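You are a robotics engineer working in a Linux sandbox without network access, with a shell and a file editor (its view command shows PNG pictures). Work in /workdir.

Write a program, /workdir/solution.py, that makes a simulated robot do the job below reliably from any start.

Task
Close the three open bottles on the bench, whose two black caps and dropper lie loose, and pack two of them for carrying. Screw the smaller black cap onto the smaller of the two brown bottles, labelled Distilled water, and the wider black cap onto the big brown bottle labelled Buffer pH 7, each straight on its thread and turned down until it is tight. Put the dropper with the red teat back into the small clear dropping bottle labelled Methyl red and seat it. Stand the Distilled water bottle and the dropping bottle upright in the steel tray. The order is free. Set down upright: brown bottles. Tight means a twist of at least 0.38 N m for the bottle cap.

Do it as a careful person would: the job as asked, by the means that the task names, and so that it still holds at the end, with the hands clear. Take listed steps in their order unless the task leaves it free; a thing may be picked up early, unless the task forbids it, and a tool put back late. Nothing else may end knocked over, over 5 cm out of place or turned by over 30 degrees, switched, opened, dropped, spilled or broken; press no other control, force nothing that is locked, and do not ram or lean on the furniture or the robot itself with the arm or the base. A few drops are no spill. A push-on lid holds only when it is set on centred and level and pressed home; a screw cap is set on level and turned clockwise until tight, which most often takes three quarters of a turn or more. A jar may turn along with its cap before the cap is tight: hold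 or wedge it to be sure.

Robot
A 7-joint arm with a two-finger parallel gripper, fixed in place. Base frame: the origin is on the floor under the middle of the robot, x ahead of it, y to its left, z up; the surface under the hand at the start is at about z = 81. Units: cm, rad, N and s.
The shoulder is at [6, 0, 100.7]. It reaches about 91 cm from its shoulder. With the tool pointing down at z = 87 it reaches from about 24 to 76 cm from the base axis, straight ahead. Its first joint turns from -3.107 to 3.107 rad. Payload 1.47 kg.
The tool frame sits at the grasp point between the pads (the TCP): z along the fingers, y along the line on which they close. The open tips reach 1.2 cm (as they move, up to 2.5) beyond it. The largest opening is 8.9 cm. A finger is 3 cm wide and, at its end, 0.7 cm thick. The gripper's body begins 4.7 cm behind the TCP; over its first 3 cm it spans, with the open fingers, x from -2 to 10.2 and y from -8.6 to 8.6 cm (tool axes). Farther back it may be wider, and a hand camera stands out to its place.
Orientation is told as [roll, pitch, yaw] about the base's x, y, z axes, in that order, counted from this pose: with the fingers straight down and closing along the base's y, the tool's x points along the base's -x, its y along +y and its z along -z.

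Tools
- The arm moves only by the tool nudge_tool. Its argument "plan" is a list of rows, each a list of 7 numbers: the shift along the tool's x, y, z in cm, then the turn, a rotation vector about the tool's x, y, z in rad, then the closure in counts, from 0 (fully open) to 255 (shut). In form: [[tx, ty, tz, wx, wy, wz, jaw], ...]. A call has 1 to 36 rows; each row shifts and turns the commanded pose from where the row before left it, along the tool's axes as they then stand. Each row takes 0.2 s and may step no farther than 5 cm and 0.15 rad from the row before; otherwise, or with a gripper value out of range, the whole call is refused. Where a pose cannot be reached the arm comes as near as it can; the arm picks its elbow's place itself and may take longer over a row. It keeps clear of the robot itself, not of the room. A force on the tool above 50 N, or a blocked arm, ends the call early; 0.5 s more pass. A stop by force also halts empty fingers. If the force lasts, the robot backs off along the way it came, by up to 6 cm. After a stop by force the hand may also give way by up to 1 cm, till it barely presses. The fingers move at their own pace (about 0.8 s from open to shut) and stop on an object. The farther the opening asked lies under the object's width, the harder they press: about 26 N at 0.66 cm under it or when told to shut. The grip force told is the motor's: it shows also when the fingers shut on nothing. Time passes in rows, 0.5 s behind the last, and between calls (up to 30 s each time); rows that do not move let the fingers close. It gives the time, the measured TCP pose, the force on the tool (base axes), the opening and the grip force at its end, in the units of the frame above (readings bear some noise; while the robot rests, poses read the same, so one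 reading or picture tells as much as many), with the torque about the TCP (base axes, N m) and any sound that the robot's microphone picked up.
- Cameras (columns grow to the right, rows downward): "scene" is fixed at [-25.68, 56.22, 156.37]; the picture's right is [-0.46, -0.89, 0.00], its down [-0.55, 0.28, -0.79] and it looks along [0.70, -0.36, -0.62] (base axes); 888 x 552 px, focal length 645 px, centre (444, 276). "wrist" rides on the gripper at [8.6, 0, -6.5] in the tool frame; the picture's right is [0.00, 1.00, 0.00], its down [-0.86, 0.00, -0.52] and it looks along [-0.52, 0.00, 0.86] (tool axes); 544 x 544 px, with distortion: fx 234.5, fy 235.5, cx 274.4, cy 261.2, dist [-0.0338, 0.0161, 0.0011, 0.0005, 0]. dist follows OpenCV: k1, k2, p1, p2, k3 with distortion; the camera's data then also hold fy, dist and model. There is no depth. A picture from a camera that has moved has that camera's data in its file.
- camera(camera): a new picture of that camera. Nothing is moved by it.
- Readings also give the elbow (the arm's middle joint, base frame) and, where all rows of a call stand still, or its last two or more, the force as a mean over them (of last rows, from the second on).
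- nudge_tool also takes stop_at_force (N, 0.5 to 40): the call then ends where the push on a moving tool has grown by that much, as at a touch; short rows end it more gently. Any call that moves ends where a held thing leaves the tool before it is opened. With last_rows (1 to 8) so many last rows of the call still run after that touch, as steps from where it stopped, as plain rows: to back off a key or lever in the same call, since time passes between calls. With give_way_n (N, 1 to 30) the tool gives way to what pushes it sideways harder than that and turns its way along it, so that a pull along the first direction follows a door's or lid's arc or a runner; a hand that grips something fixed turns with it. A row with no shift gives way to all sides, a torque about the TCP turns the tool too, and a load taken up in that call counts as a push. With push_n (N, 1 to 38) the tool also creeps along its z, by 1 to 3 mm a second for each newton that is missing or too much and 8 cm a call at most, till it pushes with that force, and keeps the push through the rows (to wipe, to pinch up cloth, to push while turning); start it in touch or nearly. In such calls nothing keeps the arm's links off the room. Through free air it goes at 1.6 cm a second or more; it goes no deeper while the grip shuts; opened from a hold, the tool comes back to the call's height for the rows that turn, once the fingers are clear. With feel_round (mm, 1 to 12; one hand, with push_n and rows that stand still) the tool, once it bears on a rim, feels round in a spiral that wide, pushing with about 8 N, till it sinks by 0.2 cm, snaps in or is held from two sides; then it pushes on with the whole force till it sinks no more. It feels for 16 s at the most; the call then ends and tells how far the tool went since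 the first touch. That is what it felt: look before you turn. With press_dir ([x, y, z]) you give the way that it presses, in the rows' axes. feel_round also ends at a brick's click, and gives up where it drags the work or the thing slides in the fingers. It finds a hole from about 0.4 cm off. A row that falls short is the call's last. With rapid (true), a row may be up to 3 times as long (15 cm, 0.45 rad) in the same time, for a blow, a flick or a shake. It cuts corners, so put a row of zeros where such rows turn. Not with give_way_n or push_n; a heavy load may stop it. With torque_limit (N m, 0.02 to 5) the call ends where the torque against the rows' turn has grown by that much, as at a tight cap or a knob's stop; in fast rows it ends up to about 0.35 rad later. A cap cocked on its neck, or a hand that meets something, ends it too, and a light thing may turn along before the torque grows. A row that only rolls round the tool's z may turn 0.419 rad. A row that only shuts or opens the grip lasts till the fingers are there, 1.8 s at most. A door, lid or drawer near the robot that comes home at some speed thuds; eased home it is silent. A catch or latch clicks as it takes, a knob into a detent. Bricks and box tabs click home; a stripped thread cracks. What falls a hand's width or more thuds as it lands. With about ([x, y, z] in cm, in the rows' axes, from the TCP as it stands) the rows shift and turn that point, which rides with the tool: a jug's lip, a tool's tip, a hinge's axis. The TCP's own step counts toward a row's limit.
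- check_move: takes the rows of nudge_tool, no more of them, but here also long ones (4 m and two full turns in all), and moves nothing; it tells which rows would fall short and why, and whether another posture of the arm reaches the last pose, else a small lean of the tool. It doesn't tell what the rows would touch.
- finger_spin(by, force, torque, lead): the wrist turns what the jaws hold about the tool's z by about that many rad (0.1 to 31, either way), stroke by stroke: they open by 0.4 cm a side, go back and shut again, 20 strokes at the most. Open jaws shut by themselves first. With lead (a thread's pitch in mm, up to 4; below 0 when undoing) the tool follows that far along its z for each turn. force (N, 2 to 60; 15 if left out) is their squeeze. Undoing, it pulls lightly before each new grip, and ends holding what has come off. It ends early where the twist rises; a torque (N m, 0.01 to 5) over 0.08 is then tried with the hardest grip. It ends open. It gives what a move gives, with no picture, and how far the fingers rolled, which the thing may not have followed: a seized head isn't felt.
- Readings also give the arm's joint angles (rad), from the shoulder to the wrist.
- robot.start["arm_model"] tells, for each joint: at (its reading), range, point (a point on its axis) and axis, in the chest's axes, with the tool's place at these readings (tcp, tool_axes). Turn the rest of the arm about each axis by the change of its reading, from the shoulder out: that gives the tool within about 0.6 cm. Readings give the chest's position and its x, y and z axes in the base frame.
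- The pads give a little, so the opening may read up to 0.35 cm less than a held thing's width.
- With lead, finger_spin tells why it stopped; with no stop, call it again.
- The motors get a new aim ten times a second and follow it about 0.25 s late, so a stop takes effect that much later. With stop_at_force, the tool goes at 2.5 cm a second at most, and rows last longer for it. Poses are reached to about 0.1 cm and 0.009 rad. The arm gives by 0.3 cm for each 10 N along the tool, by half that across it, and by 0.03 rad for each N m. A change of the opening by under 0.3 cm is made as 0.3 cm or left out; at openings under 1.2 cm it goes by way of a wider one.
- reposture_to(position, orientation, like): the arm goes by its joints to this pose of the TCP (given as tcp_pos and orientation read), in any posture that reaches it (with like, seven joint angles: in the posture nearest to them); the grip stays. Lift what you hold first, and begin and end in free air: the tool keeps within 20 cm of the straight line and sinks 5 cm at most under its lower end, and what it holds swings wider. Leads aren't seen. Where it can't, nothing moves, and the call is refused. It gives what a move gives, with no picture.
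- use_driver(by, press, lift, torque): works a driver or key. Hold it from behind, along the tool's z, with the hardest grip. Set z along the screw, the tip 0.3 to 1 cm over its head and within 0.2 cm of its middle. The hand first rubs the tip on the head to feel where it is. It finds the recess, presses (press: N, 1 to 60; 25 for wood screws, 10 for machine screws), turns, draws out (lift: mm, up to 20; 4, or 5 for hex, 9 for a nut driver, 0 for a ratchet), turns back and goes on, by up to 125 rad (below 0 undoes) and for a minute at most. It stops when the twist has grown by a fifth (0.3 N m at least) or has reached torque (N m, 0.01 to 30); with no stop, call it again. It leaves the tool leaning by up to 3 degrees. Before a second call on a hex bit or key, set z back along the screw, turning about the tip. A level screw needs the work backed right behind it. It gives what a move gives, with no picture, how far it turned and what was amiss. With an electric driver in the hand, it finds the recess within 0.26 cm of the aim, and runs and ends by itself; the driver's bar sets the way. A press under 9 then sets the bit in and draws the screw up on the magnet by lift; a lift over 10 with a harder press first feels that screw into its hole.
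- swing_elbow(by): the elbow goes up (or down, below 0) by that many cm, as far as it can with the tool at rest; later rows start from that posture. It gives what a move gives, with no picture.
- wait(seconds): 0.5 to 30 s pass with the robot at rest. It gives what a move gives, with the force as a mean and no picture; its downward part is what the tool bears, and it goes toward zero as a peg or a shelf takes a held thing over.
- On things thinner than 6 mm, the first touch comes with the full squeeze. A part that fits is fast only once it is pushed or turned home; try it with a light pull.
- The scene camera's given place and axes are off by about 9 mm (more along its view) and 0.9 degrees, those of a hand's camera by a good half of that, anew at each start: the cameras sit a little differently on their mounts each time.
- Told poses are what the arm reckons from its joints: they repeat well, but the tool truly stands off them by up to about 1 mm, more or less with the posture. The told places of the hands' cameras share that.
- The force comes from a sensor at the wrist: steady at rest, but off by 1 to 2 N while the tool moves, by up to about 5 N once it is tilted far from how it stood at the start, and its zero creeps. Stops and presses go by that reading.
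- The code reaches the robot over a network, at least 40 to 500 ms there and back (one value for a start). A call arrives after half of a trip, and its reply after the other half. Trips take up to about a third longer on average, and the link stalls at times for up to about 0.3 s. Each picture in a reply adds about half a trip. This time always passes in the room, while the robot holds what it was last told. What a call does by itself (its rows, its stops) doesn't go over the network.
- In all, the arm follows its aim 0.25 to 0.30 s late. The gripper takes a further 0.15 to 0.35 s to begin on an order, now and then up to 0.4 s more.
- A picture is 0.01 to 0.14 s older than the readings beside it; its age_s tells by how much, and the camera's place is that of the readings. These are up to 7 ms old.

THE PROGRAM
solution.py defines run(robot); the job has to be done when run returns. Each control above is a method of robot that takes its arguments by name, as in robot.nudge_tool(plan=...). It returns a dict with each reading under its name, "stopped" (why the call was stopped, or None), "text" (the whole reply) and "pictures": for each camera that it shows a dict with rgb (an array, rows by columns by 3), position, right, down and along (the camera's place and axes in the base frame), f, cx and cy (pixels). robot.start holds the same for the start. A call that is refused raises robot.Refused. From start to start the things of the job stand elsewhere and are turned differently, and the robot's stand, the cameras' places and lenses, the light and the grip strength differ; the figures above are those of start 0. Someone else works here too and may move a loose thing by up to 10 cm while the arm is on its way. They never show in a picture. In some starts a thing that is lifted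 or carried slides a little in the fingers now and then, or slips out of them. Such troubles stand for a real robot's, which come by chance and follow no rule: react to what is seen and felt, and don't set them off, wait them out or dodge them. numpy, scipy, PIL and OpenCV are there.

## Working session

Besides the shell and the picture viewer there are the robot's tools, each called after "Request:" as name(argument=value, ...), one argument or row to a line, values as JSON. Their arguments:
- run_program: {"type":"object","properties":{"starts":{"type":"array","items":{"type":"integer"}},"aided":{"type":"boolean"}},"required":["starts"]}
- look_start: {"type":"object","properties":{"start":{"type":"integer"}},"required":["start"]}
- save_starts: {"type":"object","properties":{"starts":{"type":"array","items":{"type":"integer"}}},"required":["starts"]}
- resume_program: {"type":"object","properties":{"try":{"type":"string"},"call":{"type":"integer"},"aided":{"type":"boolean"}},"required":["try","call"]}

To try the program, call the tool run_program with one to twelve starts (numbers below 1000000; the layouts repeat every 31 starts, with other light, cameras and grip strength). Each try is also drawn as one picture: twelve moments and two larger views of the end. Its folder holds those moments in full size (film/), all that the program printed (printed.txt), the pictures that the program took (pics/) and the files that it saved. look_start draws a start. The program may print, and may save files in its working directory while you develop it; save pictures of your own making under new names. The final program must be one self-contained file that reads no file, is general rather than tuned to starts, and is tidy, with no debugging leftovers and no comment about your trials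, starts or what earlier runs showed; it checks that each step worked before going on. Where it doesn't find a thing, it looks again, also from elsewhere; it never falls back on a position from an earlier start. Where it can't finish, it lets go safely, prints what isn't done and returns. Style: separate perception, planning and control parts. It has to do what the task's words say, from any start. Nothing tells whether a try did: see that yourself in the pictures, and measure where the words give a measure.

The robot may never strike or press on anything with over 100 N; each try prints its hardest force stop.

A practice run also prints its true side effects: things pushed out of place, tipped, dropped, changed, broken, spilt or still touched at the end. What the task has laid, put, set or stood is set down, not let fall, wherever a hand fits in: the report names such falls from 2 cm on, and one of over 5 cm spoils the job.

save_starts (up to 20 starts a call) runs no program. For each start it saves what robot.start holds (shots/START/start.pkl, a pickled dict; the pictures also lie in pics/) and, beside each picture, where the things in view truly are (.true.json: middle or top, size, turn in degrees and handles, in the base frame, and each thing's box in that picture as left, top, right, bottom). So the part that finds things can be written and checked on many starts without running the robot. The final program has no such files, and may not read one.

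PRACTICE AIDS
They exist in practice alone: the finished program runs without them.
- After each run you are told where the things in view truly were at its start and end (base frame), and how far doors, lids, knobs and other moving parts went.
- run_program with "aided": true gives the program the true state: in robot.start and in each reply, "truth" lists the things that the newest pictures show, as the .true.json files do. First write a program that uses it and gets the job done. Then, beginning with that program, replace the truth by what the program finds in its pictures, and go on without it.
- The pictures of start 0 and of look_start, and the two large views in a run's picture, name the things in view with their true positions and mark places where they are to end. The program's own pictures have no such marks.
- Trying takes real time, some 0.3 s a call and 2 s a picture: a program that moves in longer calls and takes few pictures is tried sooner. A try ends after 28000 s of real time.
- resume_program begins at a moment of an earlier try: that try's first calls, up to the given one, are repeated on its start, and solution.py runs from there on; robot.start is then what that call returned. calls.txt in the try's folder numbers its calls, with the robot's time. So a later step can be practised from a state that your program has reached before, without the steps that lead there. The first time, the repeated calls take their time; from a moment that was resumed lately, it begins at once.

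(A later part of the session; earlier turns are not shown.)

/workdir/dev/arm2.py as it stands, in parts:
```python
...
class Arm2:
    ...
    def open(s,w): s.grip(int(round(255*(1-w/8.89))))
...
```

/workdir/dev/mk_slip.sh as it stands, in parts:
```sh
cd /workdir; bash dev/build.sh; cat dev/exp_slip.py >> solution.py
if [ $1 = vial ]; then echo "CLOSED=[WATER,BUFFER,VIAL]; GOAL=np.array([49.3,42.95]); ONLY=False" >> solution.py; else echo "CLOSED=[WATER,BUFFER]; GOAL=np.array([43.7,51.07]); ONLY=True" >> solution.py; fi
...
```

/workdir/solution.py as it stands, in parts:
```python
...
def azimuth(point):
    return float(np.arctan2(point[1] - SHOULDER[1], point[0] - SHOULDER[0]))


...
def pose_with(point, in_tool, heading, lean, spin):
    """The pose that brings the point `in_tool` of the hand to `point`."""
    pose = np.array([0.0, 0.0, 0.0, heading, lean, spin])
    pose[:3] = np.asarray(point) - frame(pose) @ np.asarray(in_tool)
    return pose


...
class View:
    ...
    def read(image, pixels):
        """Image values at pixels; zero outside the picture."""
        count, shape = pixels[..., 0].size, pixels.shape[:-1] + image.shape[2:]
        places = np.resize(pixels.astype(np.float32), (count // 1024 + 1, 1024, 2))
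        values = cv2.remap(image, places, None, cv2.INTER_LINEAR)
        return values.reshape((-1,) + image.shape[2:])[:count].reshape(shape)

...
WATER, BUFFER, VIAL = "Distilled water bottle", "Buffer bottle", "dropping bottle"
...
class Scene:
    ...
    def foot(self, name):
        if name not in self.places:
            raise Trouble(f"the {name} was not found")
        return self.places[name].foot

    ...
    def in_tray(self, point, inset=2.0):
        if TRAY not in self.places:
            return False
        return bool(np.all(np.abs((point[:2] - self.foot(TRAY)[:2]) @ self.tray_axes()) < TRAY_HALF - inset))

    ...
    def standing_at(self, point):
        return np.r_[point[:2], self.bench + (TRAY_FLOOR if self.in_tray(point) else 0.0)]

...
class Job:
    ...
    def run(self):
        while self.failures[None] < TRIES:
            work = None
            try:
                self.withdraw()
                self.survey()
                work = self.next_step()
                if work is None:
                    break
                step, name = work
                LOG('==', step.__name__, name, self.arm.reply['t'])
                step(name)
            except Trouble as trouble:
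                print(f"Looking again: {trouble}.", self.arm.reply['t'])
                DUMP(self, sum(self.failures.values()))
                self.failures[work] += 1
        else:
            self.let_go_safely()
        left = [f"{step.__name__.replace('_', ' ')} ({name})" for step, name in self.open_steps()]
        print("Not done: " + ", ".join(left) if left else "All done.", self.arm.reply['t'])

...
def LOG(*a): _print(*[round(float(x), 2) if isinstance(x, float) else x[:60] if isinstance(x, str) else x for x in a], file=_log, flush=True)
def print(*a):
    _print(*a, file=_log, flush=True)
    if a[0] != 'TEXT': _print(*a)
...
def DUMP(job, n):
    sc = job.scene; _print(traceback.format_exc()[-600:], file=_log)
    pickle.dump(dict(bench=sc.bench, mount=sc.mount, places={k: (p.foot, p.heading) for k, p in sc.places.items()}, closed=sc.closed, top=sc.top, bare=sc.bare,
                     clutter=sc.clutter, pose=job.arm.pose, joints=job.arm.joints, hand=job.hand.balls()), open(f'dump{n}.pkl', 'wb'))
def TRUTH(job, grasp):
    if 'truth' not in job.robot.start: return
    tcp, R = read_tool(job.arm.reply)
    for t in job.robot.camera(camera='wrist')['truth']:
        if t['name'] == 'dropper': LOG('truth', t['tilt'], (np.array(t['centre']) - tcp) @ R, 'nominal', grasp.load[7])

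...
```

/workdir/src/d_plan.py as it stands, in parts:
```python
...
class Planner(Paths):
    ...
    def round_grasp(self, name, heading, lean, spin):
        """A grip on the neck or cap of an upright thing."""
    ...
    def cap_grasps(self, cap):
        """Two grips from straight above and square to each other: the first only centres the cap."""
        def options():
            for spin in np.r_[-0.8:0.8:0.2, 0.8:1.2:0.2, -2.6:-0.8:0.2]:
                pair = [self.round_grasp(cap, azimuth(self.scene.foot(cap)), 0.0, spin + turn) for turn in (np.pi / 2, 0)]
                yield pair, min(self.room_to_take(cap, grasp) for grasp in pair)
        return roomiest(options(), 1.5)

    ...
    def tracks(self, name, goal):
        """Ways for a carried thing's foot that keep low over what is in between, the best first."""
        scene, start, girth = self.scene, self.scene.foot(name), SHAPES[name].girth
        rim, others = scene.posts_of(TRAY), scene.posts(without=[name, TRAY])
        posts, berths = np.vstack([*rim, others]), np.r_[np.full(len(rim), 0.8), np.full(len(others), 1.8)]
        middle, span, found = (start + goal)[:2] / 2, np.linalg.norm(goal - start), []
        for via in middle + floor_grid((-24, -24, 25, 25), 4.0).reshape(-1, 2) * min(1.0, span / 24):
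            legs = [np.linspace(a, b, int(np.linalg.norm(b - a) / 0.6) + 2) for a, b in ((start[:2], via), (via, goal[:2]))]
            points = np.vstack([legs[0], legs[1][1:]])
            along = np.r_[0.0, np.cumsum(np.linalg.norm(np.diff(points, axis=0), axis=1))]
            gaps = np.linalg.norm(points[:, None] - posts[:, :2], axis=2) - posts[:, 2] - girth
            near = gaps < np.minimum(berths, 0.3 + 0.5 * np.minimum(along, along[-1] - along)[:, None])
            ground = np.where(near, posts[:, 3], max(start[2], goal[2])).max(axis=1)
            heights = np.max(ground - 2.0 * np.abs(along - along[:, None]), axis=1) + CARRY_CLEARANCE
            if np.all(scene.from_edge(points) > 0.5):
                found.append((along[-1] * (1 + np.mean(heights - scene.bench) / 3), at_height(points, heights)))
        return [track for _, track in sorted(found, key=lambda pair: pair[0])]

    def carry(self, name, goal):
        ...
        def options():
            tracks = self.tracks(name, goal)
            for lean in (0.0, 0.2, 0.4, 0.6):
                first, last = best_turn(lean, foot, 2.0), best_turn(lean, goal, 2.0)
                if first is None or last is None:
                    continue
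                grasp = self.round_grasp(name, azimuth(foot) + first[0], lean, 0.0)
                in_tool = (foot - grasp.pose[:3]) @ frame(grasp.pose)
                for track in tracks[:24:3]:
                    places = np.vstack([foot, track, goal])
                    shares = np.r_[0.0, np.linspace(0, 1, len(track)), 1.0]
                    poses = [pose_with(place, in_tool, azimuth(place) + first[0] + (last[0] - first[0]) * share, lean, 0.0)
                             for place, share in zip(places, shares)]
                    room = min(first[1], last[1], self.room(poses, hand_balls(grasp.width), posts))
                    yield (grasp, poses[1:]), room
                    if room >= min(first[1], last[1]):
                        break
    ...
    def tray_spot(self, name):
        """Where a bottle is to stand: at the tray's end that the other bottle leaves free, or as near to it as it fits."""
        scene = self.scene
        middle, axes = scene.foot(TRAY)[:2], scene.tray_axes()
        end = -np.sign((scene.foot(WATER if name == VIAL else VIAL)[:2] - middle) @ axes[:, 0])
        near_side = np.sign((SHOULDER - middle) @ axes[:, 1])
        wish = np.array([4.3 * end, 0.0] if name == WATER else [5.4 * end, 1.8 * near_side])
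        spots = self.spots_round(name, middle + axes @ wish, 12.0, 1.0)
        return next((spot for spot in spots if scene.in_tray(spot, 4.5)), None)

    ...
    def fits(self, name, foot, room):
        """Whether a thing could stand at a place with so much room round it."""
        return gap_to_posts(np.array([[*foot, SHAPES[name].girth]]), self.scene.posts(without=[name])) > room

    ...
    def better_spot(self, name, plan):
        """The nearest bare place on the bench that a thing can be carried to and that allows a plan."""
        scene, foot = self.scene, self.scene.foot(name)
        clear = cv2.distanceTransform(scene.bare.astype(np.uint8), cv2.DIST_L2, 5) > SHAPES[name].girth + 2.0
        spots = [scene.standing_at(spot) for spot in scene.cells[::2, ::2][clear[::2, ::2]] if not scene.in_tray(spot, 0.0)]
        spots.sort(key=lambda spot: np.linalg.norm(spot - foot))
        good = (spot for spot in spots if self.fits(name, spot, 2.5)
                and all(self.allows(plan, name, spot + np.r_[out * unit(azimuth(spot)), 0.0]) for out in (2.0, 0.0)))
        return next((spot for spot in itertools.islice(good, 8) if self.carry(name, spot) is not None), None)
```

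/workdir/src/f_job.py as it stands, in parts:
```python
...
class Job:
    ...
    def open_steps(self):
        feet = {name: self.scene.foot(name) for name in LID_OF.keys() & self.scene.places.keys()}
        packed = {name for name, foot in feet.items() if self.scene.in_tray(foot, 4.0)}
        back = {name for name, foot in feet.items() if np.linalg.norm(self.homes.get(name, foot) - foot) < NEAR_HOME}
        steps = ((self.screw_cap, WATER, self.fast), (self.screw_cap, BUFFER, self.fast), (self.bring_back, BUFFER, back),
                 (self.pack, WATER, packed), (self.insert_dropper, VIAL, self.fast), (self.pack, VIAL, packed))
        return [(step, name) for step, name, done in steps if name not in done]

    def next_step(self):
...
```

Request:
resume_program(
  try="049_start377",
  call=271,
  aided=true,
)

```text
start 377: the program ran to its end; ended at 1353 s after 344 calls; force stops 0; side effects: dropping bottle tipped; dropping bottle was dropped, not set down; picture: runs/053_start377/film.png
truly, at the start (base frame, cm): reagent bottle middle [33.8, 21.6, 90.6], turned -106.0 degrees; reagent bottle middle [12.4, 61.1, 92.3], turned 124.0 degrees; dropping bottle middle [46.9, 5.4, 85.2], turned 51.0 degrees; steel tray top [46.7, 48.1, 81.3], turned -45.0 degrees; dropper middle [27.3, 34.4, 82.1], turned -45.0 degrees
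truly, at the end (base frame, cm): reagent bottle middle [43.7, 51.1, 91.0], turned -107.0 degrees; reagent bottle middle [12.4, 61.1, 92.3], turned 129.0 degrees; dropping bottle middle [48.4, 43.8, 83.8], turned -29.0 degrees; bottle cap middle [43.7, 51.1, 99.5], turned 124.0 degrees; dropper middle [49.6, 46.1, 83.7], turned 156.0 degrees; steel tray middle [46.8, 48.2, 83.1], turned -44.0 degrees; bottle cap middle [12.4, 61.1, 102.7], turned 97.0 degrees; comparison tube middle [66.5, 25.8, 82.1], turned -135.0 degrees; porcelain pestle middle [47.4, 64.4, 82.3], turned -45.0 degrees
truly, parts that move: end socket cover turns from 0 (shut) to 140 (open) degrees: -0 at the start, -0 to -0 on the way, -0 at the end; stirrer plate stir dial turns from 0 (shut) to 180 (open) degrees: 0 at the start, 0 to 0 on the way, 0 at the end
release at [46.87 38.14 95.83] 2.67
after 0.0 [-0.1 -0.1 -0.6] [] [('dropping bottle', [48.4, 43.8, 83.8], 92)]
Looking again: the thing has slipped out of the fingers. 673.9
Looking again: the dropping bottle was not found. 784.3
Looking again: the dropping bottle was not found. 899.0
Looking again: the dropping bottle was not found. 1011.9
Looking again: the dropping bottle was not found. 1126.5
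Looking again: the dropping bottle was not found. 1237.0
Not done: pack (dropping bottle) 1352.8
```

```bash
cd /workdir; for d in runs/04[0-9]_start*; do if grep -q -E "Looking again|MOVED" $d/log.txt 2>/dev/null; then echo "$d: $(grep -E '^==|Looking again|MOVED' $d/log.txt | grep -B1 -E 'Looking again|MOVED' | grep -v '^--' | cut -c1-75 | tr '\n' '|' | cut -c1-420)"; fi; done
```

```text
runs/040_start310: == pack Distilled water bottle 444.6|Looking again: the thing has slipped out of the fingers. 487.4|
runs/040_start312: == screw_cap Distilled water bottle 33.0|Looking again: the robot refused a move: row 1 steps farther than a row can|
runs/040_start321: == screw_cap Distilled water bottle 33.0|Looking again: the robot refused a move: row 1 steps farther than a row can|
runs/041_start312: == _one Distilled water bottle 33.0|Looking again: the robot refused a move: row 1 steps farther than a row can|
runs/042_start313: == insert_dropper dropping bottle 461.8|Looking again: the dropper hangs askew in the fingers. 534.9|
runs/042_start317: == screw_cap Buffer bottle 207.2|Looking again: the cap did not go over the neck. 498.9|== screw_cap Buffer bottle 545.6|Looking again: the cap did not go over the neck. 842.3|== screw_cap Buffer bottle 889.4|Looking again: the cap did not go over the neck. 1179.8|== pack Distilled water bottle 1227.0|Looking again: the thing did not come to stand where it should. 1330.9|== pack Distilled water bottle 1364.0|Looking 
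runs/042_start319: == screw_cap Buffer bottle 233.6|Looking again: the cap did not come to rest on the thread. 432.6|
runs/042_start345: == screw_cap Buffer bottle 213.6|Looking again: the cap did not come to rest on the thread. 520.1|== insert_dropper dropping bottle 909.0|Looking again: the dropping bottle is no longer where it was. 978.6|== insert_dropper dropping bottle 1038.3|Looking again: the dropper hangs askew in the fingers. 1111.8|== insert_dropper dropping bottle 1170.3|Looking again: the dropper did not snap in. 1262.1|
runs/042_start352: == screw_cap Buffer bottle 207.4|Looking again: the thing did not come to stand where it should. 266.1|
runs/042_start355: == screw_cap Buffer bottle 202.4|Looking again: the cap did not go over the neck. 535.3|== screw_cap Buffer bottle 588.7|Looking again: the cap did not go over the neck. 888.1|== screw_cap Buffer bottle 939.8|Looking again: the cap did not go over the neck. 1237.9|== pack Distilled water bottle 1290.2|Looking again: the thing did not come to stand where it should. 1370.8|== pack Distilled water bottle 1402.6|Looking 
runs/042_start364: == screw_cap Buffer bottle 259.5|Looking again: the thing did not come to stand where it should. 329.5|
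runs/046_start322: == pack dropping bottle 654.2|Looking again: the thing has slipped out of the fingers. 692.0|== pack dropping bottle 733.0|Looking again: the thing has slipped out of the fingers. 771.0|
runs/046_start325: == pack dropping bottle 655.2|Looking again: the thing has slipped out of the fingers. 694.6|
runs/048_start334: == screw_cap Buffer bottle 232.7|Looking again: no clear way for the arm. 302.0|== screw_cap Buffer bottle 342.5|Looking again: no clear way for the arm. 406.1|== screw_cap Buffer bottle 447.9|Looking again: no clear way for the arm. 513.4|== screw_cap Buffer bottle 685.4|Looking again: no clear way for the arm. 750.0|== screw_cap Buffer bottle 791.3|Looking again: no clear way for the arm. 858.0|== screw_cap Buffer 
runs/048_start337: == insert_dropper dropping bottle 544.4|Looking again: the dropper hangs askew in the fingers. 628.7|
runs/048_start345: == pack dropping bottle 739.1|Looking again: the thing has slipped out of the fingers. 779.3|== pack dropping bottle 886.5|Looking again: the dropping bottle was not found. 886.5|== pack dropping bottle 996.9|Looking again: the dropping bottle was not found. 996.9|== pack dropping bottle 1102.1|Looking again: the dropping bottle was not found. 1102.1|== pack dropping bottle 1210.7|Looking again: the dropping bottle w
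```

```bash
cd /workdir; cat > dev/final.py <<'E'
import re
parts = "a_head b_geom c1_view c2_find c3_scene d_plan e_arm f_job".split()
text = "".join(open(f"src/{p}.py").read() for p in parts)
lines = [l for l in text.split("\n") if not re.match(r"\s*(LOG|DUMP|TRUTH)\(", l) and not l.endswith("# LOG")]
text = "\n".join(lines).replace(", self.arm.reply['t'])", ")").rstrip() + "\n"
text = re.sub(r"\n{2,}(?=(@dataclass|class |def |# =====.*\n# \w))", "\n\n\n", text)
open("solution.py", "w").write(text)
E
python dev/final.py; python -m py_compile solution.py; python -m pyflakes solution.py; python -m pycodestyle --max-line-length=120 solution.py 2>&1 | head -40; awk 'length>120{print FILENAME": "FNR": "length}' solution.py; grep -n -E "LOG|DUMP|TRUTH|truth|'" solution.py | grep -v '"""' | grep -v "#" | head; wc solution.py
```

```text
python3.13: No module named pycodestyle
solution.py: 913: 122
solution.py: 984: 124
solution.py: 1020: 123
solution.py: 1029: 123
solution.py: 1060: 124
solution.py: 1580: 122
1611:        left = [f"{step.__name__.replace('_', ' ')} ({name})" for step, name in self.open_steps()]
 1623  9210 78360 solution.py
python3.13: No module named pyflakes
```

```bash
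cd /workdir; python - <<'E'
import re
def sub(p,a,b):
    s=open(p).read(); assert a in s,(p,a); open(p,'w').write(s.replace(a,b))
sub('src/d_plan.py',"""                pair = [self.round_grasp(cap, azimuth(self.scene.foot(cap)), 0.0, spin + turn) for turn in (np.pi / 2, 0)]
""","""                pair = [self.round_grasp(cap, heading, 0.0, spin + turn) for turn in (np.pi / 2, 0)]
""")
sub('src/d_plan.py',"""the first only centres the cap.\"\"\"
        def options():""","""the first only centres the cap.\"\"\"
        heading = azimuth(self.scene.foot(cap))

        def options():""")
sub('src/d_plan.py',"""            legs = [np.linspace(a, b, int(np.linalg.norm(b - a) / 0.6) + 2) for a, b in ((start[:2], via), (via, goal[:2]))]
""","""            legs = [np.linspace(a, b, int(np.linalg.norm(b - a) / 0.6) + 2)
                    for a, b in ((start[:2], via), (via, goal[:2]))]
""")
sub('src/d_plan.py',"""                    shares = np.r_[0.0, np.linspace(0, 1, len(track)), 1.0]
                    poses = [pose_with(place, in_tool, azimuth(place) + first[0] + (last[0] - first[0]) * share, lean, 0.0)
                             for place, share in zip(places, shares)]
""","""                    angles = np.r_[first[0], np.linspace(first[0], last[0], len(track)), last[0]]
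                    poses = [pose_with(place, in_tool, azimuth(place) + angle, lean, 0.0)
                             for place, angle in zip(places, angles)]
""")
sub('src/d_plan.py','''"""Where a bottle is to stand: at the tray's end that the other bottle leaves free, or as near to it as it fits."""''','''"""Where a bottle is to stand: as near as it fits to the tray's end that the other bottle leaves free."""''')
sub('src/d_plan.py',"""        spots = [scene.standing_at(spot) for spot in scene.cells[::2, ::2][clear[::2, ::2]] if not scene.in_tray(spot, 0.0)]
""","""        spots = [scene.standing_at(spot) for spot in scene.cells[::2, ::2][clear[::2, ::2]]
                 if not scene.in_tray(spot, 0.0)]
""")
sub('src/f_job.py',"""        steps = ((self.screw_cap, WATER, self.fast), (self.screw_cap, BUFFER, self.fast), (self.bring_back, BUFFER, back),
                 (self.pack, WATER, packed), (self.insert_dropper, VIAL, self.fast), (self.pack, VIAL, packed))
""","""        steps = ((self.screw_cap, WATER, self.fast), (self.screw_cap, BUFFER, self.fast),
                 (self.bring_back, BUFFER, back), (self.pack, WATER, packed),
                 (self.insert_dropper, VIAL, self.fast), (self.pack, VIAL, packed))
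""")
E
cat > dev/lint.py <<'E'
import ast, collections
src=open('solution.py').read(); t=ast.parse(src)
loads=collections.Counter()
for n in ast.walk(t):
    if isinstance(n,ast.Name) and isinstance(n.ctx,ast.Load): loads[n.id]+=1
    if isinstance(n,ast.Attribute) and isinstance(n.ctx,ast.Load): loads[n.attr]+=1
for n in ast.walk(t):
    if isinstance(n,(ast.FunctionDef,ast.ClassDef)) and not loads[n.name] and not n.name.startswith('__'): print('unused def',n.name)
    if isinstance(n,ast.Attribute) and isinstance(n.ctx,ast.Store) and not loads[n.attr]: print('unused attr',n.attr)
    if isinstance(n,ast.alias) and not loads[n.asname or n.name]: print('unused import',n.name)
    if isinstance(n,ast.FunctionDef):
        l={m.id for m in ast.walk(n) if isinstance(m,ast.Name) and isinstance(m.ctx,ast.Load)}
        s={m.id for m in ast.walk(n) if isinstance(m,ast.Name) and isinstance(m.ctx,ast.Store)}|{a.arg for a in n.args.args}
        for v in s-l-{'_','self'}: print('unused var',n.name,v)
for n in t.body:
    if isinstance(n,ast.Assign):
        for m in ast.walk(n):
            if isinstance(m,ast.Name) and isinstance(m.ctx,ast.Store) and not loads[m.id]: print('unused const',m.id)
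for i,l in enumerate(src.split('\n'),1):
    if len(l)>120 or l!=l.rstrip(): print('line',i,len(l))
E
python dev/final.py; python dev/lint.py; grep -n "#" solution.py | grep -v "=====" | cut -c1-170
```

```text
18:# Geometry
23:READ_ZERO = np.diag([-1.0, 1.0, -1.0])      # tool axes at which the orientation reads zero
25:EMPTY_OPENING = 0.8                         # fingers that shut further than this hold nothing
26:TRAVEL_LEAN = 0.75                          # the hand changes its heading only while it leans no more than this
147:            for share in (0.0, 0.35, 0.7, 1.0):         # lean and spin bit by bit, as the arm will
176:# Perception
180:WORK_AREA = (-20.0, -30.0, 90.0, 90.0)      # x, y from; x, y to
322:    rings: tuple            # (radius, height) of its outline
323:    posts: tuple            # (radius, top) of cylinders that hold it
324:    grip_width: float       # width where it is gripped
325:    grip_floor: float       # the fingers stay above this
349:LID_RISE = {WATER: 0.35, BUFFER: 0.35, VIAL: 3.95}      # how much taller a bottle is once closed
351:DROPPER_HALF, DROPPER_AXIS = 5.55, 1.1                  # half its length; height of its axis as it lies
554:    foot: np.ndarray            # middle of the underside
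555:    heading: float = 0.0        # dropper: toward its tip; tray: along its long side
703:        for blob in range(1, count):                     # a flat mark keeps to its outline in all views
712:# Planning
716:CAP_HANG = 2.85                 # a gripped cap's lower edge lies this far beyond the TCP
717:CAP_HOVER = 2.0                 # a cap is brought to this height over the neck
718:CAP_DEPTH = 2.13                # how far a cap goes over the neck before its thread bears
719:STROKE = 0.75 * np.pi           # a screwing stroke turns the hand from -STROKE to STROKE
720:DROPPER_LEAN = 0.15             # lean of the fingers as they take the lying dropper
721:DROPPER_GRIP = 2.6              # the fingers' edge lies this far from the dropper's middle
722:DROPPER_SEAT = 1.25             # height of the seated dropper's tip over the bottle's foot
723:CARRY_CLEARANCE = 1.1           # a carried foot keeps this close over what is under it, so that a slip is no fall
724:HOME = np.array([33.0, 27.0, 123.0, 0.8, 0.2, 0.0])      # high over everything
808:    opening: float              # of the fingers as they come down
809:    rise: float                 # this far over the pose, the fingers are clear of the thing
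810:    width: float                # what the fingers should close to
811:    load: np.ndarray            # the held thing as balls in the tool frame
968:            for turn, side in itertools.product((1.0, 0.8, 1.2, 1.4, 1.7, 2.0), (1, -1)):     # the wrist stays bent
1072:# Control
1076:GIVE = 0.03                     # cm by which the arm gives for each newton along the tool
1077:TIGHT = 0.38                    # the least twist for a tight cap
1078:TWIST_AIM = {WATER: 0.41, BUFFER: 0.50}     # the lighter bottle turns along under much more
1193:        self.grasp = None                       # how the thing in the fingers was taken
1194:        self.unloaded = np.zeros(3)             # the force reading with empty fingers
1342:        push, most = min(27.0, 0.92 * grip), min(31.0, 1.13 * grip)     # under more the fingers slide
1365:# Job
1369:NEAR_HOME = 4.0                 # a bottle this near to where it stood is in its place
1386:        self.failures = Counter()       # for each step; None stands for getting clear and looking round
1387:        self.fast = set()               # bottles whose lid is known to be tight or seated
1388:        self.homes = {}                 # where things stood before they were moved for room
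1389:        self.clear_height = 0.0         # from here up, the hand is clear of what it works on
```

```bash
cd /workdir; cp solution.py dev/final_054.py
```

```text
(no output)
```

Request:
run_program(
  starts=[400,401,402,403,404,405,406,407,408,409,410,411],
)

```text
start 400: the program ran to its end; ended at 725 s after 346 calls; force stops 0; side effects: none; picture: runs/054_start400/film.png
truly, at the start (base frame, cm): reagent bottle middle [44.1, 5.9, 90.6], turned 41.0 degrees; reagent bottle middle [2.6, 44.9, 92.3], turned 38.0 degrees; dropping bottle middle [58.8, 2.3, 85.2], turned 54.0 degrees; steel tray top [46.7, 41.0, 81.3], turned -45.0 degrees; dropper middle [27.3, 27.3, 82.1], turned -45.0 degrees
truly, at the end (base frame, cm): reagent bottle middle [43.8, 44.0, 91.0], turned 68.0 degrees; reagent bottle middle [2.6, 44.8, 92.3], turned 38.0 degrees; dropping bottle middle [49.2, 35.9, 85.6], turned 17.0 degrees; steel tray top [46.7, 41.0, 81.3], turned -45.0 degrees; bottle cap middle [43.8, 44.0, 99.5], turned 129.0 degrees; dropper middle [49.2, 35.9, 88.2], turned 113.0 degrees; steel tray middle [46.7, 41.0, 83.1], turned -45.0 degrees; bath beaker middle [36.0, 67.2, 87.3], turned -75.0 degrees; porcelain pestle middle [47.4, 57.4, 82.3], turned -45.0 degrees
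truly, parts that move: stirrer plate stir dial turns from 0 (shut) to 180 (open) degrees: 0 at the start, 0 to 0 on the way, 0 at the end; end socket cover turns from 0 (shut) to 140 (open) degrees: -0 at the start, -0 to -0 on the way, -0 at the end; stirrer plate heat dial turns from 270 (shut) to 0 (open) degrees: 270 at the start, 270 to 270 on the way, 270 at the end; end cupboard right drawer slides from 0 (shut) to 360 (open) mm: 0 at the start, 0 to 0 on the way, 0 at the end
The small cap is on, with a twist of 0.43 N m.
The wide cap is on, with a twist of 0.63 N m.
All done.

start 401: the program ran to its end; ended at 712 s after 351 calls; force stops 0; side effects: none; picture: runs/054_start401/film.png
truly, at the start (base frame, cm): reagent bottle middle [27.8, 30.6, 90.6], turned -136.0 degrees; reagent bottle middle [2.2, 45.9, 92.3], turned -14.0 degrees; dropping bottle middle [55.9, 8.5, 85.2], turned 99.0 degrees; steel tray top [39.6, 48.1, 81.3], turned -45.0 degrees
truly, at the end (base frame, cm): reagent bottle middle [36.5, 51.2, 91.0], turned -140.0 degrees; reagent bottle middle [2.2, 45.9, 92.3], turned -15.0 degrees; dropping bottle middle [42.3, 43.1, 85.6], turned 64.0 degrees; steel tray top [39.6, 48.1, 81.3], turned -45.0 degrees; bottle cap middle [36.5, 51.2, 99.5], turned 127.0 degrees; dropper middle [42.3, 43.1, 88.2], turned 111.0 degrees; steel tray middle [39.6, 48.1, 83.1], turned -45.0 degrees; porcelain pestle middle [40.3, 64.4, 82.3], turned -45.0 degrees; bath beaker middle [29.0, 74.3, 87.3], turned -75.0 degrees
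truly, parts that move: end socket cover turns from 0 (shut) to 140 (open) degrees: -0 at the start, -0 to -0 on the way, -0 at the end; stirrer plate stir dial turns from 0 (shut) to 180 (open) degrees: 0 at the start, 0 to 0 on the way, 0 at the end; stirrer plate heat dial turns from 270 (shut) to 0 (open) degrees: 270 at the start, 270 to 270 on the way, 270 at the end; end cupboard right drawer slides from 0 (shut) to 360 (open) mm: 0 at the start, 0 to 0 on the way, 0 at the end
The small cap is on, with a twist of 0.43 N m.
The wide cap is on, with a twist of 0.55 N m.
All done.

start 402: the program ran to its end; ended at 656 s after 325 calls; force stops 0; side effects: none; picture: runs/054_start402/film.png
truly, at the start (base frame, cm): reagent bottle middle [50.5, 13.3, 90.6], turned 94.0 degrees; reagent bottle middle [7.3, 60.7, 92.3], turned 161.0 degrees; dropping bottle middle [37.7, 39.4, 85.2], turned 121.0 degrees; steel tray top [46.6, 48.1, 81.3], turned -45.0 degrees; bottle cap middle [49.5, 45.3, 82.7], turned -45.0 degrees; comparison tube middle [66.5, 25.9, 82.0], turned -135.0 degrees; dropper middle [27.3, 34.4, 82.1], turned -45.0 degrees; steel tray middle [46.6, 48.1, 83.1], turned -45.0 degrees; bottle cap middle [43.1, 51.6, 82.7], turned -45.0 degrees; weighing beaker middle [70.7, 4.3, 84.0], turned -75.0 degrees
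truly, at the end (base frame, cm): reagent bottle middle [49.7, 45.0, 91.0], turned 116.0 degrees; reagent bottle middle [7.3, 60.7, 92.3], turned 164.0 degrees; dropping bottle middle [41.5, 50.6, 85.6], turned 176.0 degrees; steel tray top [46.6, 48.1, 81.3], turned -45.0 degrees; bottle cap middle [49.7, 45.0, 99.5], turned 128.0 degrees; dropper middle [41.5, 50.6, 88.2], turned 138.0 degrees; bottle cap middle [7.3, 60.7, 102.7], turned 82.0 degrees; steel tray middle [46.6, 48.1, 83.1], turned -45.0 degrees
truly, parts that move: end socket cover turns from 0 (shut) to 140 (open) degrees: -0 at the start, -0 to -0 on the way, -0 at the end; stirrer plate stir dial turns from 0 (shut) to 180 (open) degrees: 0 at the start, 0 to 0 on the way, 0 at the end; stirrer plate heat dial turns from 270 (shut) to 0 (open) degrees: 270 at the start, 270 to 270 on the way, 270 at the end; end cupboard right drawer slides from 0 (shut) to 360 (open) mm: 0 at the start, 0 to 0 on the way, 0 at the end
The small cap is on, with a twist of 0.44 N m.
The wide cap is on, with a twist of 0.57 N m.
All done.

start 403: the program ran to its end; ended at 770 s after 352 calls; force stops 0; side effects: none; picture: runs/054_start403/film.png
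truly, at the start (base frame, cm): reagent bottle middle [49.4, 4.8, 90.6], turned -28.0 degrees; reagent bottle middle [25.7, 57.9, 92.3], turned -21.0 degrees; dropping bottle middle [65.5, 16.4, 85.2], turned -77.0 degrees; steel tray top [50.2, 44.6, 81.3], turned -45.0 degrees
truly, at the end (base frame, cm): reagent bottle middle [47.1, 47.6, 91.0], turned 2.0 degrees; reagent bottle middle [25.7, 57.8, 92.3], turned -17.0 degrees; dropping bottle middle [52.7, 39.4, 85.6], turned -126.0 degrees; bottle cap middle [25.7, 57.8, 102.7], turned -102.0 degrees; bottle cap middle [47.1, 47.6, 99.5], turned 91.0 degrees; dropper middle [52.7, 39.4, 88.2], turned 108.0 degrees; steel tray middle [50.2, 44.6, 83.1], turned -45.0 degrees; bath beaker middle [39.6, 70.7, 87.3], turned -75.0 degrees
truly, parts that move: stirrer plate stir dial turns from 0 (shut) to 180 (open) degrees: 0 at the start, 0 to 0 on the way, 0 at the end; end socket cover turns from 0 (shut) to 140 (open) degrees: -0 at the start, -0 to -0 on the way, -0 at the end; stirrer plate heat dial turns from 270 (shut) to 0 (open) degrees: 270 at the start, 270 to 270 on the way, 270 at the end; end cupboard right drawer slides from 0 (shut) to 360 (open) mm: 0 at the start, 0 to 0 on the way, 0 at the end
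The small cap is on, with a twist of 0.43 N m.
The wide cap is on, with a twist of 0.58 N m.
All done.

start 404: the program ran to its end; ended at 1048 s after 475 calls; force stops 0; side effects: none; picture: runs/054_start404/film.png
truly, at the start (base frame, cm): reagent bottle middle [49.1, 13.0, 90.6], turned -180.0 degrees; reagent bottle middle [18.7, 62.3, 92.3], turned 84.0 degrees; dropping bottle middle [33.1, 36.6, 85.2], turned 122.0 degrees; steel tray top [46.6, 55.2, 81.3], turned -45.0 degrees; dropper middle [27.3, 41.4, 82.1], turned -45.0 degrees
truly, at the end (base frame, cm): reagent bottle middle [47.2, 52.6, 91.0], turned -167.0 degrees; reagent bottle middle [18.7, 62.3, 92.3], turned 84.0 degrees; dropping bottle middle [33.2, 36.6, 85.2], turned 123.0 degrees; dropper middle [33.2, 36.6, 87.8], turned 85.0 degrees; bottle cap middle [47.2, 52.6, 99.5], turned 112.0 degrees; bottle cap middle [43.1, 58.7, 82.7], turned -45.0 degrees; steel tray middle [46.6, 55.2, 83.1], turned -45.0 degrees
truly, parts that move: end socket cover turns from 0 (shut) to 140 (open) degrees: -0 at the start, -0 to -0 on the way, -0 at the end; stirrer plate stir dial turns from 0 (shut) to 180 (open) degrees: 0 at the start, 0 to 0 on the way, 0 at the end; stirrer plate heat dial turns from 270 (shut) to 0 (open) degrees: 270 at the start, 270 to 270 on the way, 270 at the end; end cupboard right drawer slides from 0 (shut) to 360 (open) mm: 0 at the start, 0 to 0 on the way, 0 at the end
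The small cap is on, with a twist of 0.45 N m.
Looking again: there is no room to screw on the wide cap.
Looking again: there is no room to screw on the wide cap.
Looking again: there is no room to screw on the wide cap.
Looking again: there is no room to screw on the wide cap.
Looking again: there is no room to screw on the wide cap.
Looking again: there is no room to screw on the wide cap.
Looking again: there is no room to stand the dropping bottle in the tray.
Looking again: there is no room to stand the dropping bottle in the tray.
Looking again: there is no room to stand the dropping bottle in the tray.
Looking again: there is no room to stand the dropping bottle in the tray.
Looking again: there is no room to stand the dropping bottle in the tray.
Looking again: there is no room to stand the dropping bottle in the tray.
Not done: screw cap (Buffer bottle), pack (dropping bottle)

start 405: the program ran to its end; ended at 889 s after 445 calls; force stops 0; side effects: none; picture: runs/054_start405/film.png
truly, at the start (base frame, cm): reagent bottle middle [37.3, 40.0, 90.6], turned 180.0 degrees; reagent bottle middle [19.7, 73.5, 92.3], turned -21.0 degrees; dropping bottle middle [55.1, 28.7, 85.2], turned 13.0 degrees; steel tray top [46.6, 55.2, 81.3], turned -45.0 degrees
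truly, at the end (base frame, cm): reagent bottle middle [43.7, 58.2, 91.0], turned 167.0 degrees; reagent bottle middle [19.7, 73.5, 92.3], turned -32.0 degrees; dropping bottle middle [49.3, 50.1, 85.6], turned -43.0 degrees; steel tray top [46.6, 55.2, 81.3], turned -45.0 degrees; bottle cap middle [43.7, 58.2, 99.5], turned 62.0 degrees; dropper middle [49.3, 50.1, 88.2], turned 117.0 degrees; bottle cap middle [19.7, 73.5, 102.7], turned -90.0 degrees; steel tray middle [46.6, 55.2, 83.1], turned -45.0 degrees
truly, parts that move: end cupboard right drawer slides from 0 (shut) to 360 (open) mm: 0 at the start, 0 to 0 on the way, 0 at the end; end socket cover turns from 0 (shut) to 140 (open) degrees: -0 at the start, -0 to -0 on the way, -0 at the end; stirrer plate stir dial turns from 0 (shut) to 180 (open) degrees: 0 at the start, 0 to 0 on the way, 0 at the end; stirrer plate heat dial turns from 270 (shut) to 0 (open) degrees: 270 at the start, 270 to 270 on the way, 270 at the end
The small cap is on, with a twist of 0.42 N m.
The wide cap is on, with a twist of 0.58 N m.
All done.

start 406: the program ran to its end; ended at 743 s after 334 calls; force stops 0; side effects: none; picture: runs/054_start406/film.png
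truly, at the start (base frame, cm): reagent bottle middle [47.7, 12.3, 90.6], turned -34.0 degrees; reagent bottle middle [27.6, 48.2, 92.3], turned 70.0 degrees; dropping bottle middle [74.0, 36.9, 85.2], turned -154.0 degrees; steel tray top [53.7, 48.1, 81.3], turned -45.0 degrees
truly, at the end (base frame, cm): reagent bottle middle [50.7, 51.2, 91.0], turned -13.0 degrees; reagent bottle middle [27.6, 48.2, 92.3], turned 68.0 degrees; dropping bottle middle [56.3, 43.0, 85.6], turned -119.0 degrees; steel tray top [53.7, 48.1, 81.3], turned -45.0 degrees; bottle cap middle [27.6, 48.2, 102.7], turned -118.0 degrees; bottle cap middle [50.7, 51.2, 99.5], turned 130.0 degrees; dropper middle [56.3, 43.0, 88.2], turned -151.0 degrees; steel tray middle [53.7, 48.1, 83.1], turned -45.0 degrees
truly, parts that move: end cupboard right drawer slides from 0 (shut) to 360 (open) mm: 0 at the start, 0 to 0 on the way, 0 at the end; end socket cover turns from 0 (shut) to 140 (open) degrees: -0 at the start, -0 to -0 on the way, -0 at the end; stirrer plate stir dial turns from 0 (shut) to 180 (open) degrees: 0 at the start, 0 to 0 on the way, 0 at the end; stirrer plate heat dial turns from 270 (shut) to 0 (open) degrees: 270 at the start, 270 to 270 on the way, 270 at the end
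The small cap is on, with a twist of 0.42 N m.
The wide cap is on, with a twist of 0.57 N m.
All done.

start 407: the program ran to its end; ended at 835 s after 384 calls; force stops 0; side effects: none; picture: runs/054_start407/film.png
truly, at the start (base frame, cm): reagent bottle middle [41.1, 20.4, 90.6], turned 143.0 degrees; reagent bottle middle [15.8, 69.7, 92.3], turned 95.0 degrees; dropping bottle middle [63.8, 49.8, 85.2], turned 56.0 degrees; steel tray top [46.6, 55.2, 81.3], turned -45.0 degrees; dropper middle [27.3, 41.4, 82.1], turned -45.0 degrees
truly, at the end (base frame, cm): reagent bottle middle [43.5, 58.2, 91.0], turned 149.0 degrees; reagent bottle middle [15.8, 69.7, 92.3], turned 97.0 degrees; dropping bottle middle [49.2, 50.2, 85.6], turned 87.0 degrees; steel tray top [46.6, 55.2, 81.3], turned -45.0 degrees; bottle cap middle [43.5, 58.2, 99.5], turned 102.0 degrees; dropper middle [49.2, 50.2, 88.2], turned -142.0 degrees; bottle cap middle [15.8, 69.7, 102.7], turned -92.0 degrees; steel tray middle [46.6, 55.2, 83.1], turned -45.0 degrees
truly, parts that move: end socket cover turns from 0 (shut) to 140 (open) degrees: -0 at the start, -0 to -0 on the way, -0 at the end; stirrer plate stir dial turns from 0 (shut) to 180 (open) degrees: 0 at the start, 0 to 0 on the way, 0 at the end; stirrer plate heat dial turns from 270 (shut) to 0 (open) degrees: 270 at the start, 270 to 270 on the way, 270 at the end; end cupboard right drawer slides from 0 (shut) to 360 (open) mm: 0 at the start, 0 to 0 on the way, 0 at the end
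The small cap is on, with a twist of 0.43 N m.
The wide cap is on, with a twist of 0.58 N m.
All done.

start 408: the program ran to its end; ended at 705 s after 331 calls; force stops 0; side effects: none; picture: runs/054_start408/film.png
truly, at the start (base frame, cm): reagent bottle middle [33.8, 21.7, 90.6], turned -106.0 degrees; reagent bottle middle [12.4, 61.1, 92.3], turned 124.0 degrees; dropping bottle middle [46.9, 5.5, 85.2], turned 51.0 degrees; steel tray top [46.6, 48.1, 81.3], turned -45.0 degrees
truly, at the end (base frame, cm): reagent bottle middle [43.7, 51.2, 91.0], turned -108.0 degrees; reagent bottle middle [12.5, 61.0, 92.3], turned 129.0 degrees; dropping bottle middle [49.3, 43.2, 85.6], turned 13.0 degrees; bottle cap middle [43.7, 51.2, 99.5], turned 124.0 degrees; bottle cap middle [12.5, 61.0, 102.7], turned 90.0 degrees; dropper middle [49.3, 43.2, 88.2], turned 117.0 degrees; steel tray middle [46.6, 48.1, 83.1], turned -45.0 degrees
truly, parts that move: stirrer plate stir dial turns from 0 (shut) to 180 (open) degrees: 0 at the start, 0 to 0 on the way, 0 at the end; stirrer plate heat dial turns from 270 (shut) to 0 (open) degrees: 270 at the start, 270 to 270 on the way, 270 at the end; end socket cover turns from 0 (shut) to 140 (open) degrees: -0 at the start, -0 to -0 on the way, -0 at the end; end cupboard right drawer slides from 0 (shut) to 360 (open) mm: 0 at the start, 0 to 0 on the way, 0 at the end
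The small cap is on, with a twist of 0.43 N m.
The wide cap is on, with a twist of 0.59 N m.
All done.

start 409: the program ran to its end; ended at 716 s after 348 calls; force stops 0; side effects: none; picture: runs/054_start409/film.png
truly, at the start (base frame, cm): reagent bottle middle [39.9, 18.0, 90.6], turned 69.0 degrees; reagent bottle middle [14.4, 45.0, 92.3], turned 9.0 degrees; dropping bottle middle [63.6, 0.3, 85.2], turned 48.0 degrees; steel tray top [50.2, 44.6, 81.3], turned -45.0 degrees; dropper middle [30.8, 30.8, 82.1], turned -45.0 degrees
truly, at the end (base frame, cm): reagent bottle middle [47.3, 47.6, 91.0], turned 78.0 degrees; reagent bottle middle [14.5, 44.9, 92.3], turned 9.0 degrees; dropping bottle middle [52.8, 39.5, 85.6], turned 21.0 degrees; bottle cap middle [14.5, 44.9, 102.7], turned -117.0 degrees; bottle cap middle [47.3, 47.6, 99.5], turned 116.0 degrees; dropper middle [52.8, 39.5, 88.2], turned 117.0 degrees; steel tray middle [50.2, 44.6, 83.1], turned -45.0 degrees; bath beaker middle [39.6, 70.7, 87.3], turned -75.0 degrees
truly, parts that move: stirrer plate stir dial turns from 0 (shut) to 180 (open) degrees: 0 at the start, 0 to 0 on the way, 0 at the end; end socket cover turns from 0 (shut) to 140 (open) degrees: -0 at the start, -0 to -0 on the way, -0 at the end; stirrer plate heat dial turns from 270 (shut) to 0 (open) degrees: 270 at the start, 270 to 270 on the way, 270 at the end; end cupboard right drawer slides from 0 (shut) to 360 (open) mm: 0 at the start, 0 to 0 on the way, 0 at the end
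The small cap is on, with a twist of 0.41 N m.
The wide cap is on, with a twist of 0.55 N m.
All done.

start 410: the program ran to its end; ended at 728 s after 329 calls; force stops 0; side effects: none; picture: runs/054_start410/film.png
truly, at the start (base frame, cm): reagent bottle middle [52.5, 9.8, 90.6], turned 148.0 degrees; reagent bottle middle [18.6, 51.2, 92.3], turned 144.0 degrees; dropping bottle middle [30.8, 19.9, 85.2], turned -156.0 degrees; steel tray top [46.6, 48.1, 81.3], turned -45.0 degrees
truly, at the end (base frame, cm): reagent bottle middle [43.7, 51.3, 91.0], turned 176.0 degrees; reagent bottle middle [18.6, 51.2, 92.3], turned 143.0 degrees; dropping bottle middle [49.2, 43.0, 85.6], turned 136.0 degrees; bottle cap middle [18.6, 51.2, 102.7], turned 65.0 degrees; bottle cap middle [43.7, 51.3, 99.5], turned 128.0 degrees; dropper middle [49.2, 43.0, 88.2], turned 118.0 degrees; steel tray middle [46.6, 48.1, 83.1], turned -45.0 degrees
truly, parts that move: stirrer plate stir dial turns from 0 (shut) to 180 (open) degrees: 0 at the start, 0 to 0 on the way, 0 at the end; stirrer plate heat dial turns from 270 (shut) to 0 (open) degrees: 270 at the start, 270 to 270 on the way, 270 at the end; end socket cover turns from 0 (shut) to 140 (open) degrees: -0 at the start, -0 to -0 on the way, -0 at the end; end cupboard right drawer slides from 0 (shut) to 360 (open) mm: 0 at the start, 0 to 0 on the way, 0 at the end
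The small cap is on, with a twist of 0.42 N m.
The wide cap is on, with a twist of 0.57 N m.
All done.

start 411: the program ran to its end; ended at 695 s after 338 calls; force stops 0; side effects: none; picture: runs/054_start411/film.png
truly, at the start (base frame, cm): reagent bottle middle [42.0, 17.6, 90.6], turned 135.0 degrees; reagent bottle middle [11.6, 51.0, 92.3], turned -69.0 degrees; dropping bottle middle [32.0, 27.4, 85.2], turned -157.0 degrees; steel tray top [46.6, 55.2, 81.3], turned -45.0 degrees
truly, at the end (base frame, cm): reagent bottle middle [43.5, 58.1, 91.0], turned 157.0 degrees; reagent bottle middle [11.7, 51.0, 92.3], turned -68.0 degrees; dropping bottle middle [49.2, 50.1, 85.6], turned 131.0 degrees; steel tray top [46.6, 55.2, 81.3], turned -45.0 degrees; bottle cap middle [11.7, 51.0, 102.7], turned -106.0 degrees; bottle cap middle [43.5, 58.1, 99.5], turned 131.0 degrees; dropper middle [49.2, 50.1, 88.2], turned 121.0 degrees; steel tray middle [46.6, 55.2, 83.1], turned -45.0 degrees
truly, parts that move: end socket cover turns from 0 (shut) to 140 (open) degrees: -0 at the start, -0 to -0 on the way, -0 at the end; stirrer plate stir dial turns from 0 (shut) to 180 (open) degrees: 0 at the start, 0 to 0 on the way, 0 at the end; stirrer plate heat dial turns from 270 (shut) to 0 (open) degrees: 270 at the start, 270 to 270 on the way, 270 at the end; end cupboard right drawer slides from 0 (shut) to 360 (open) mm: 0 at the start, 0 to 0 on the way, 0 at the end
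The small cap is on, with a twist of 0.44 N m.
The wide cap is on, with a twist of 0.59 N m.
All done.
```

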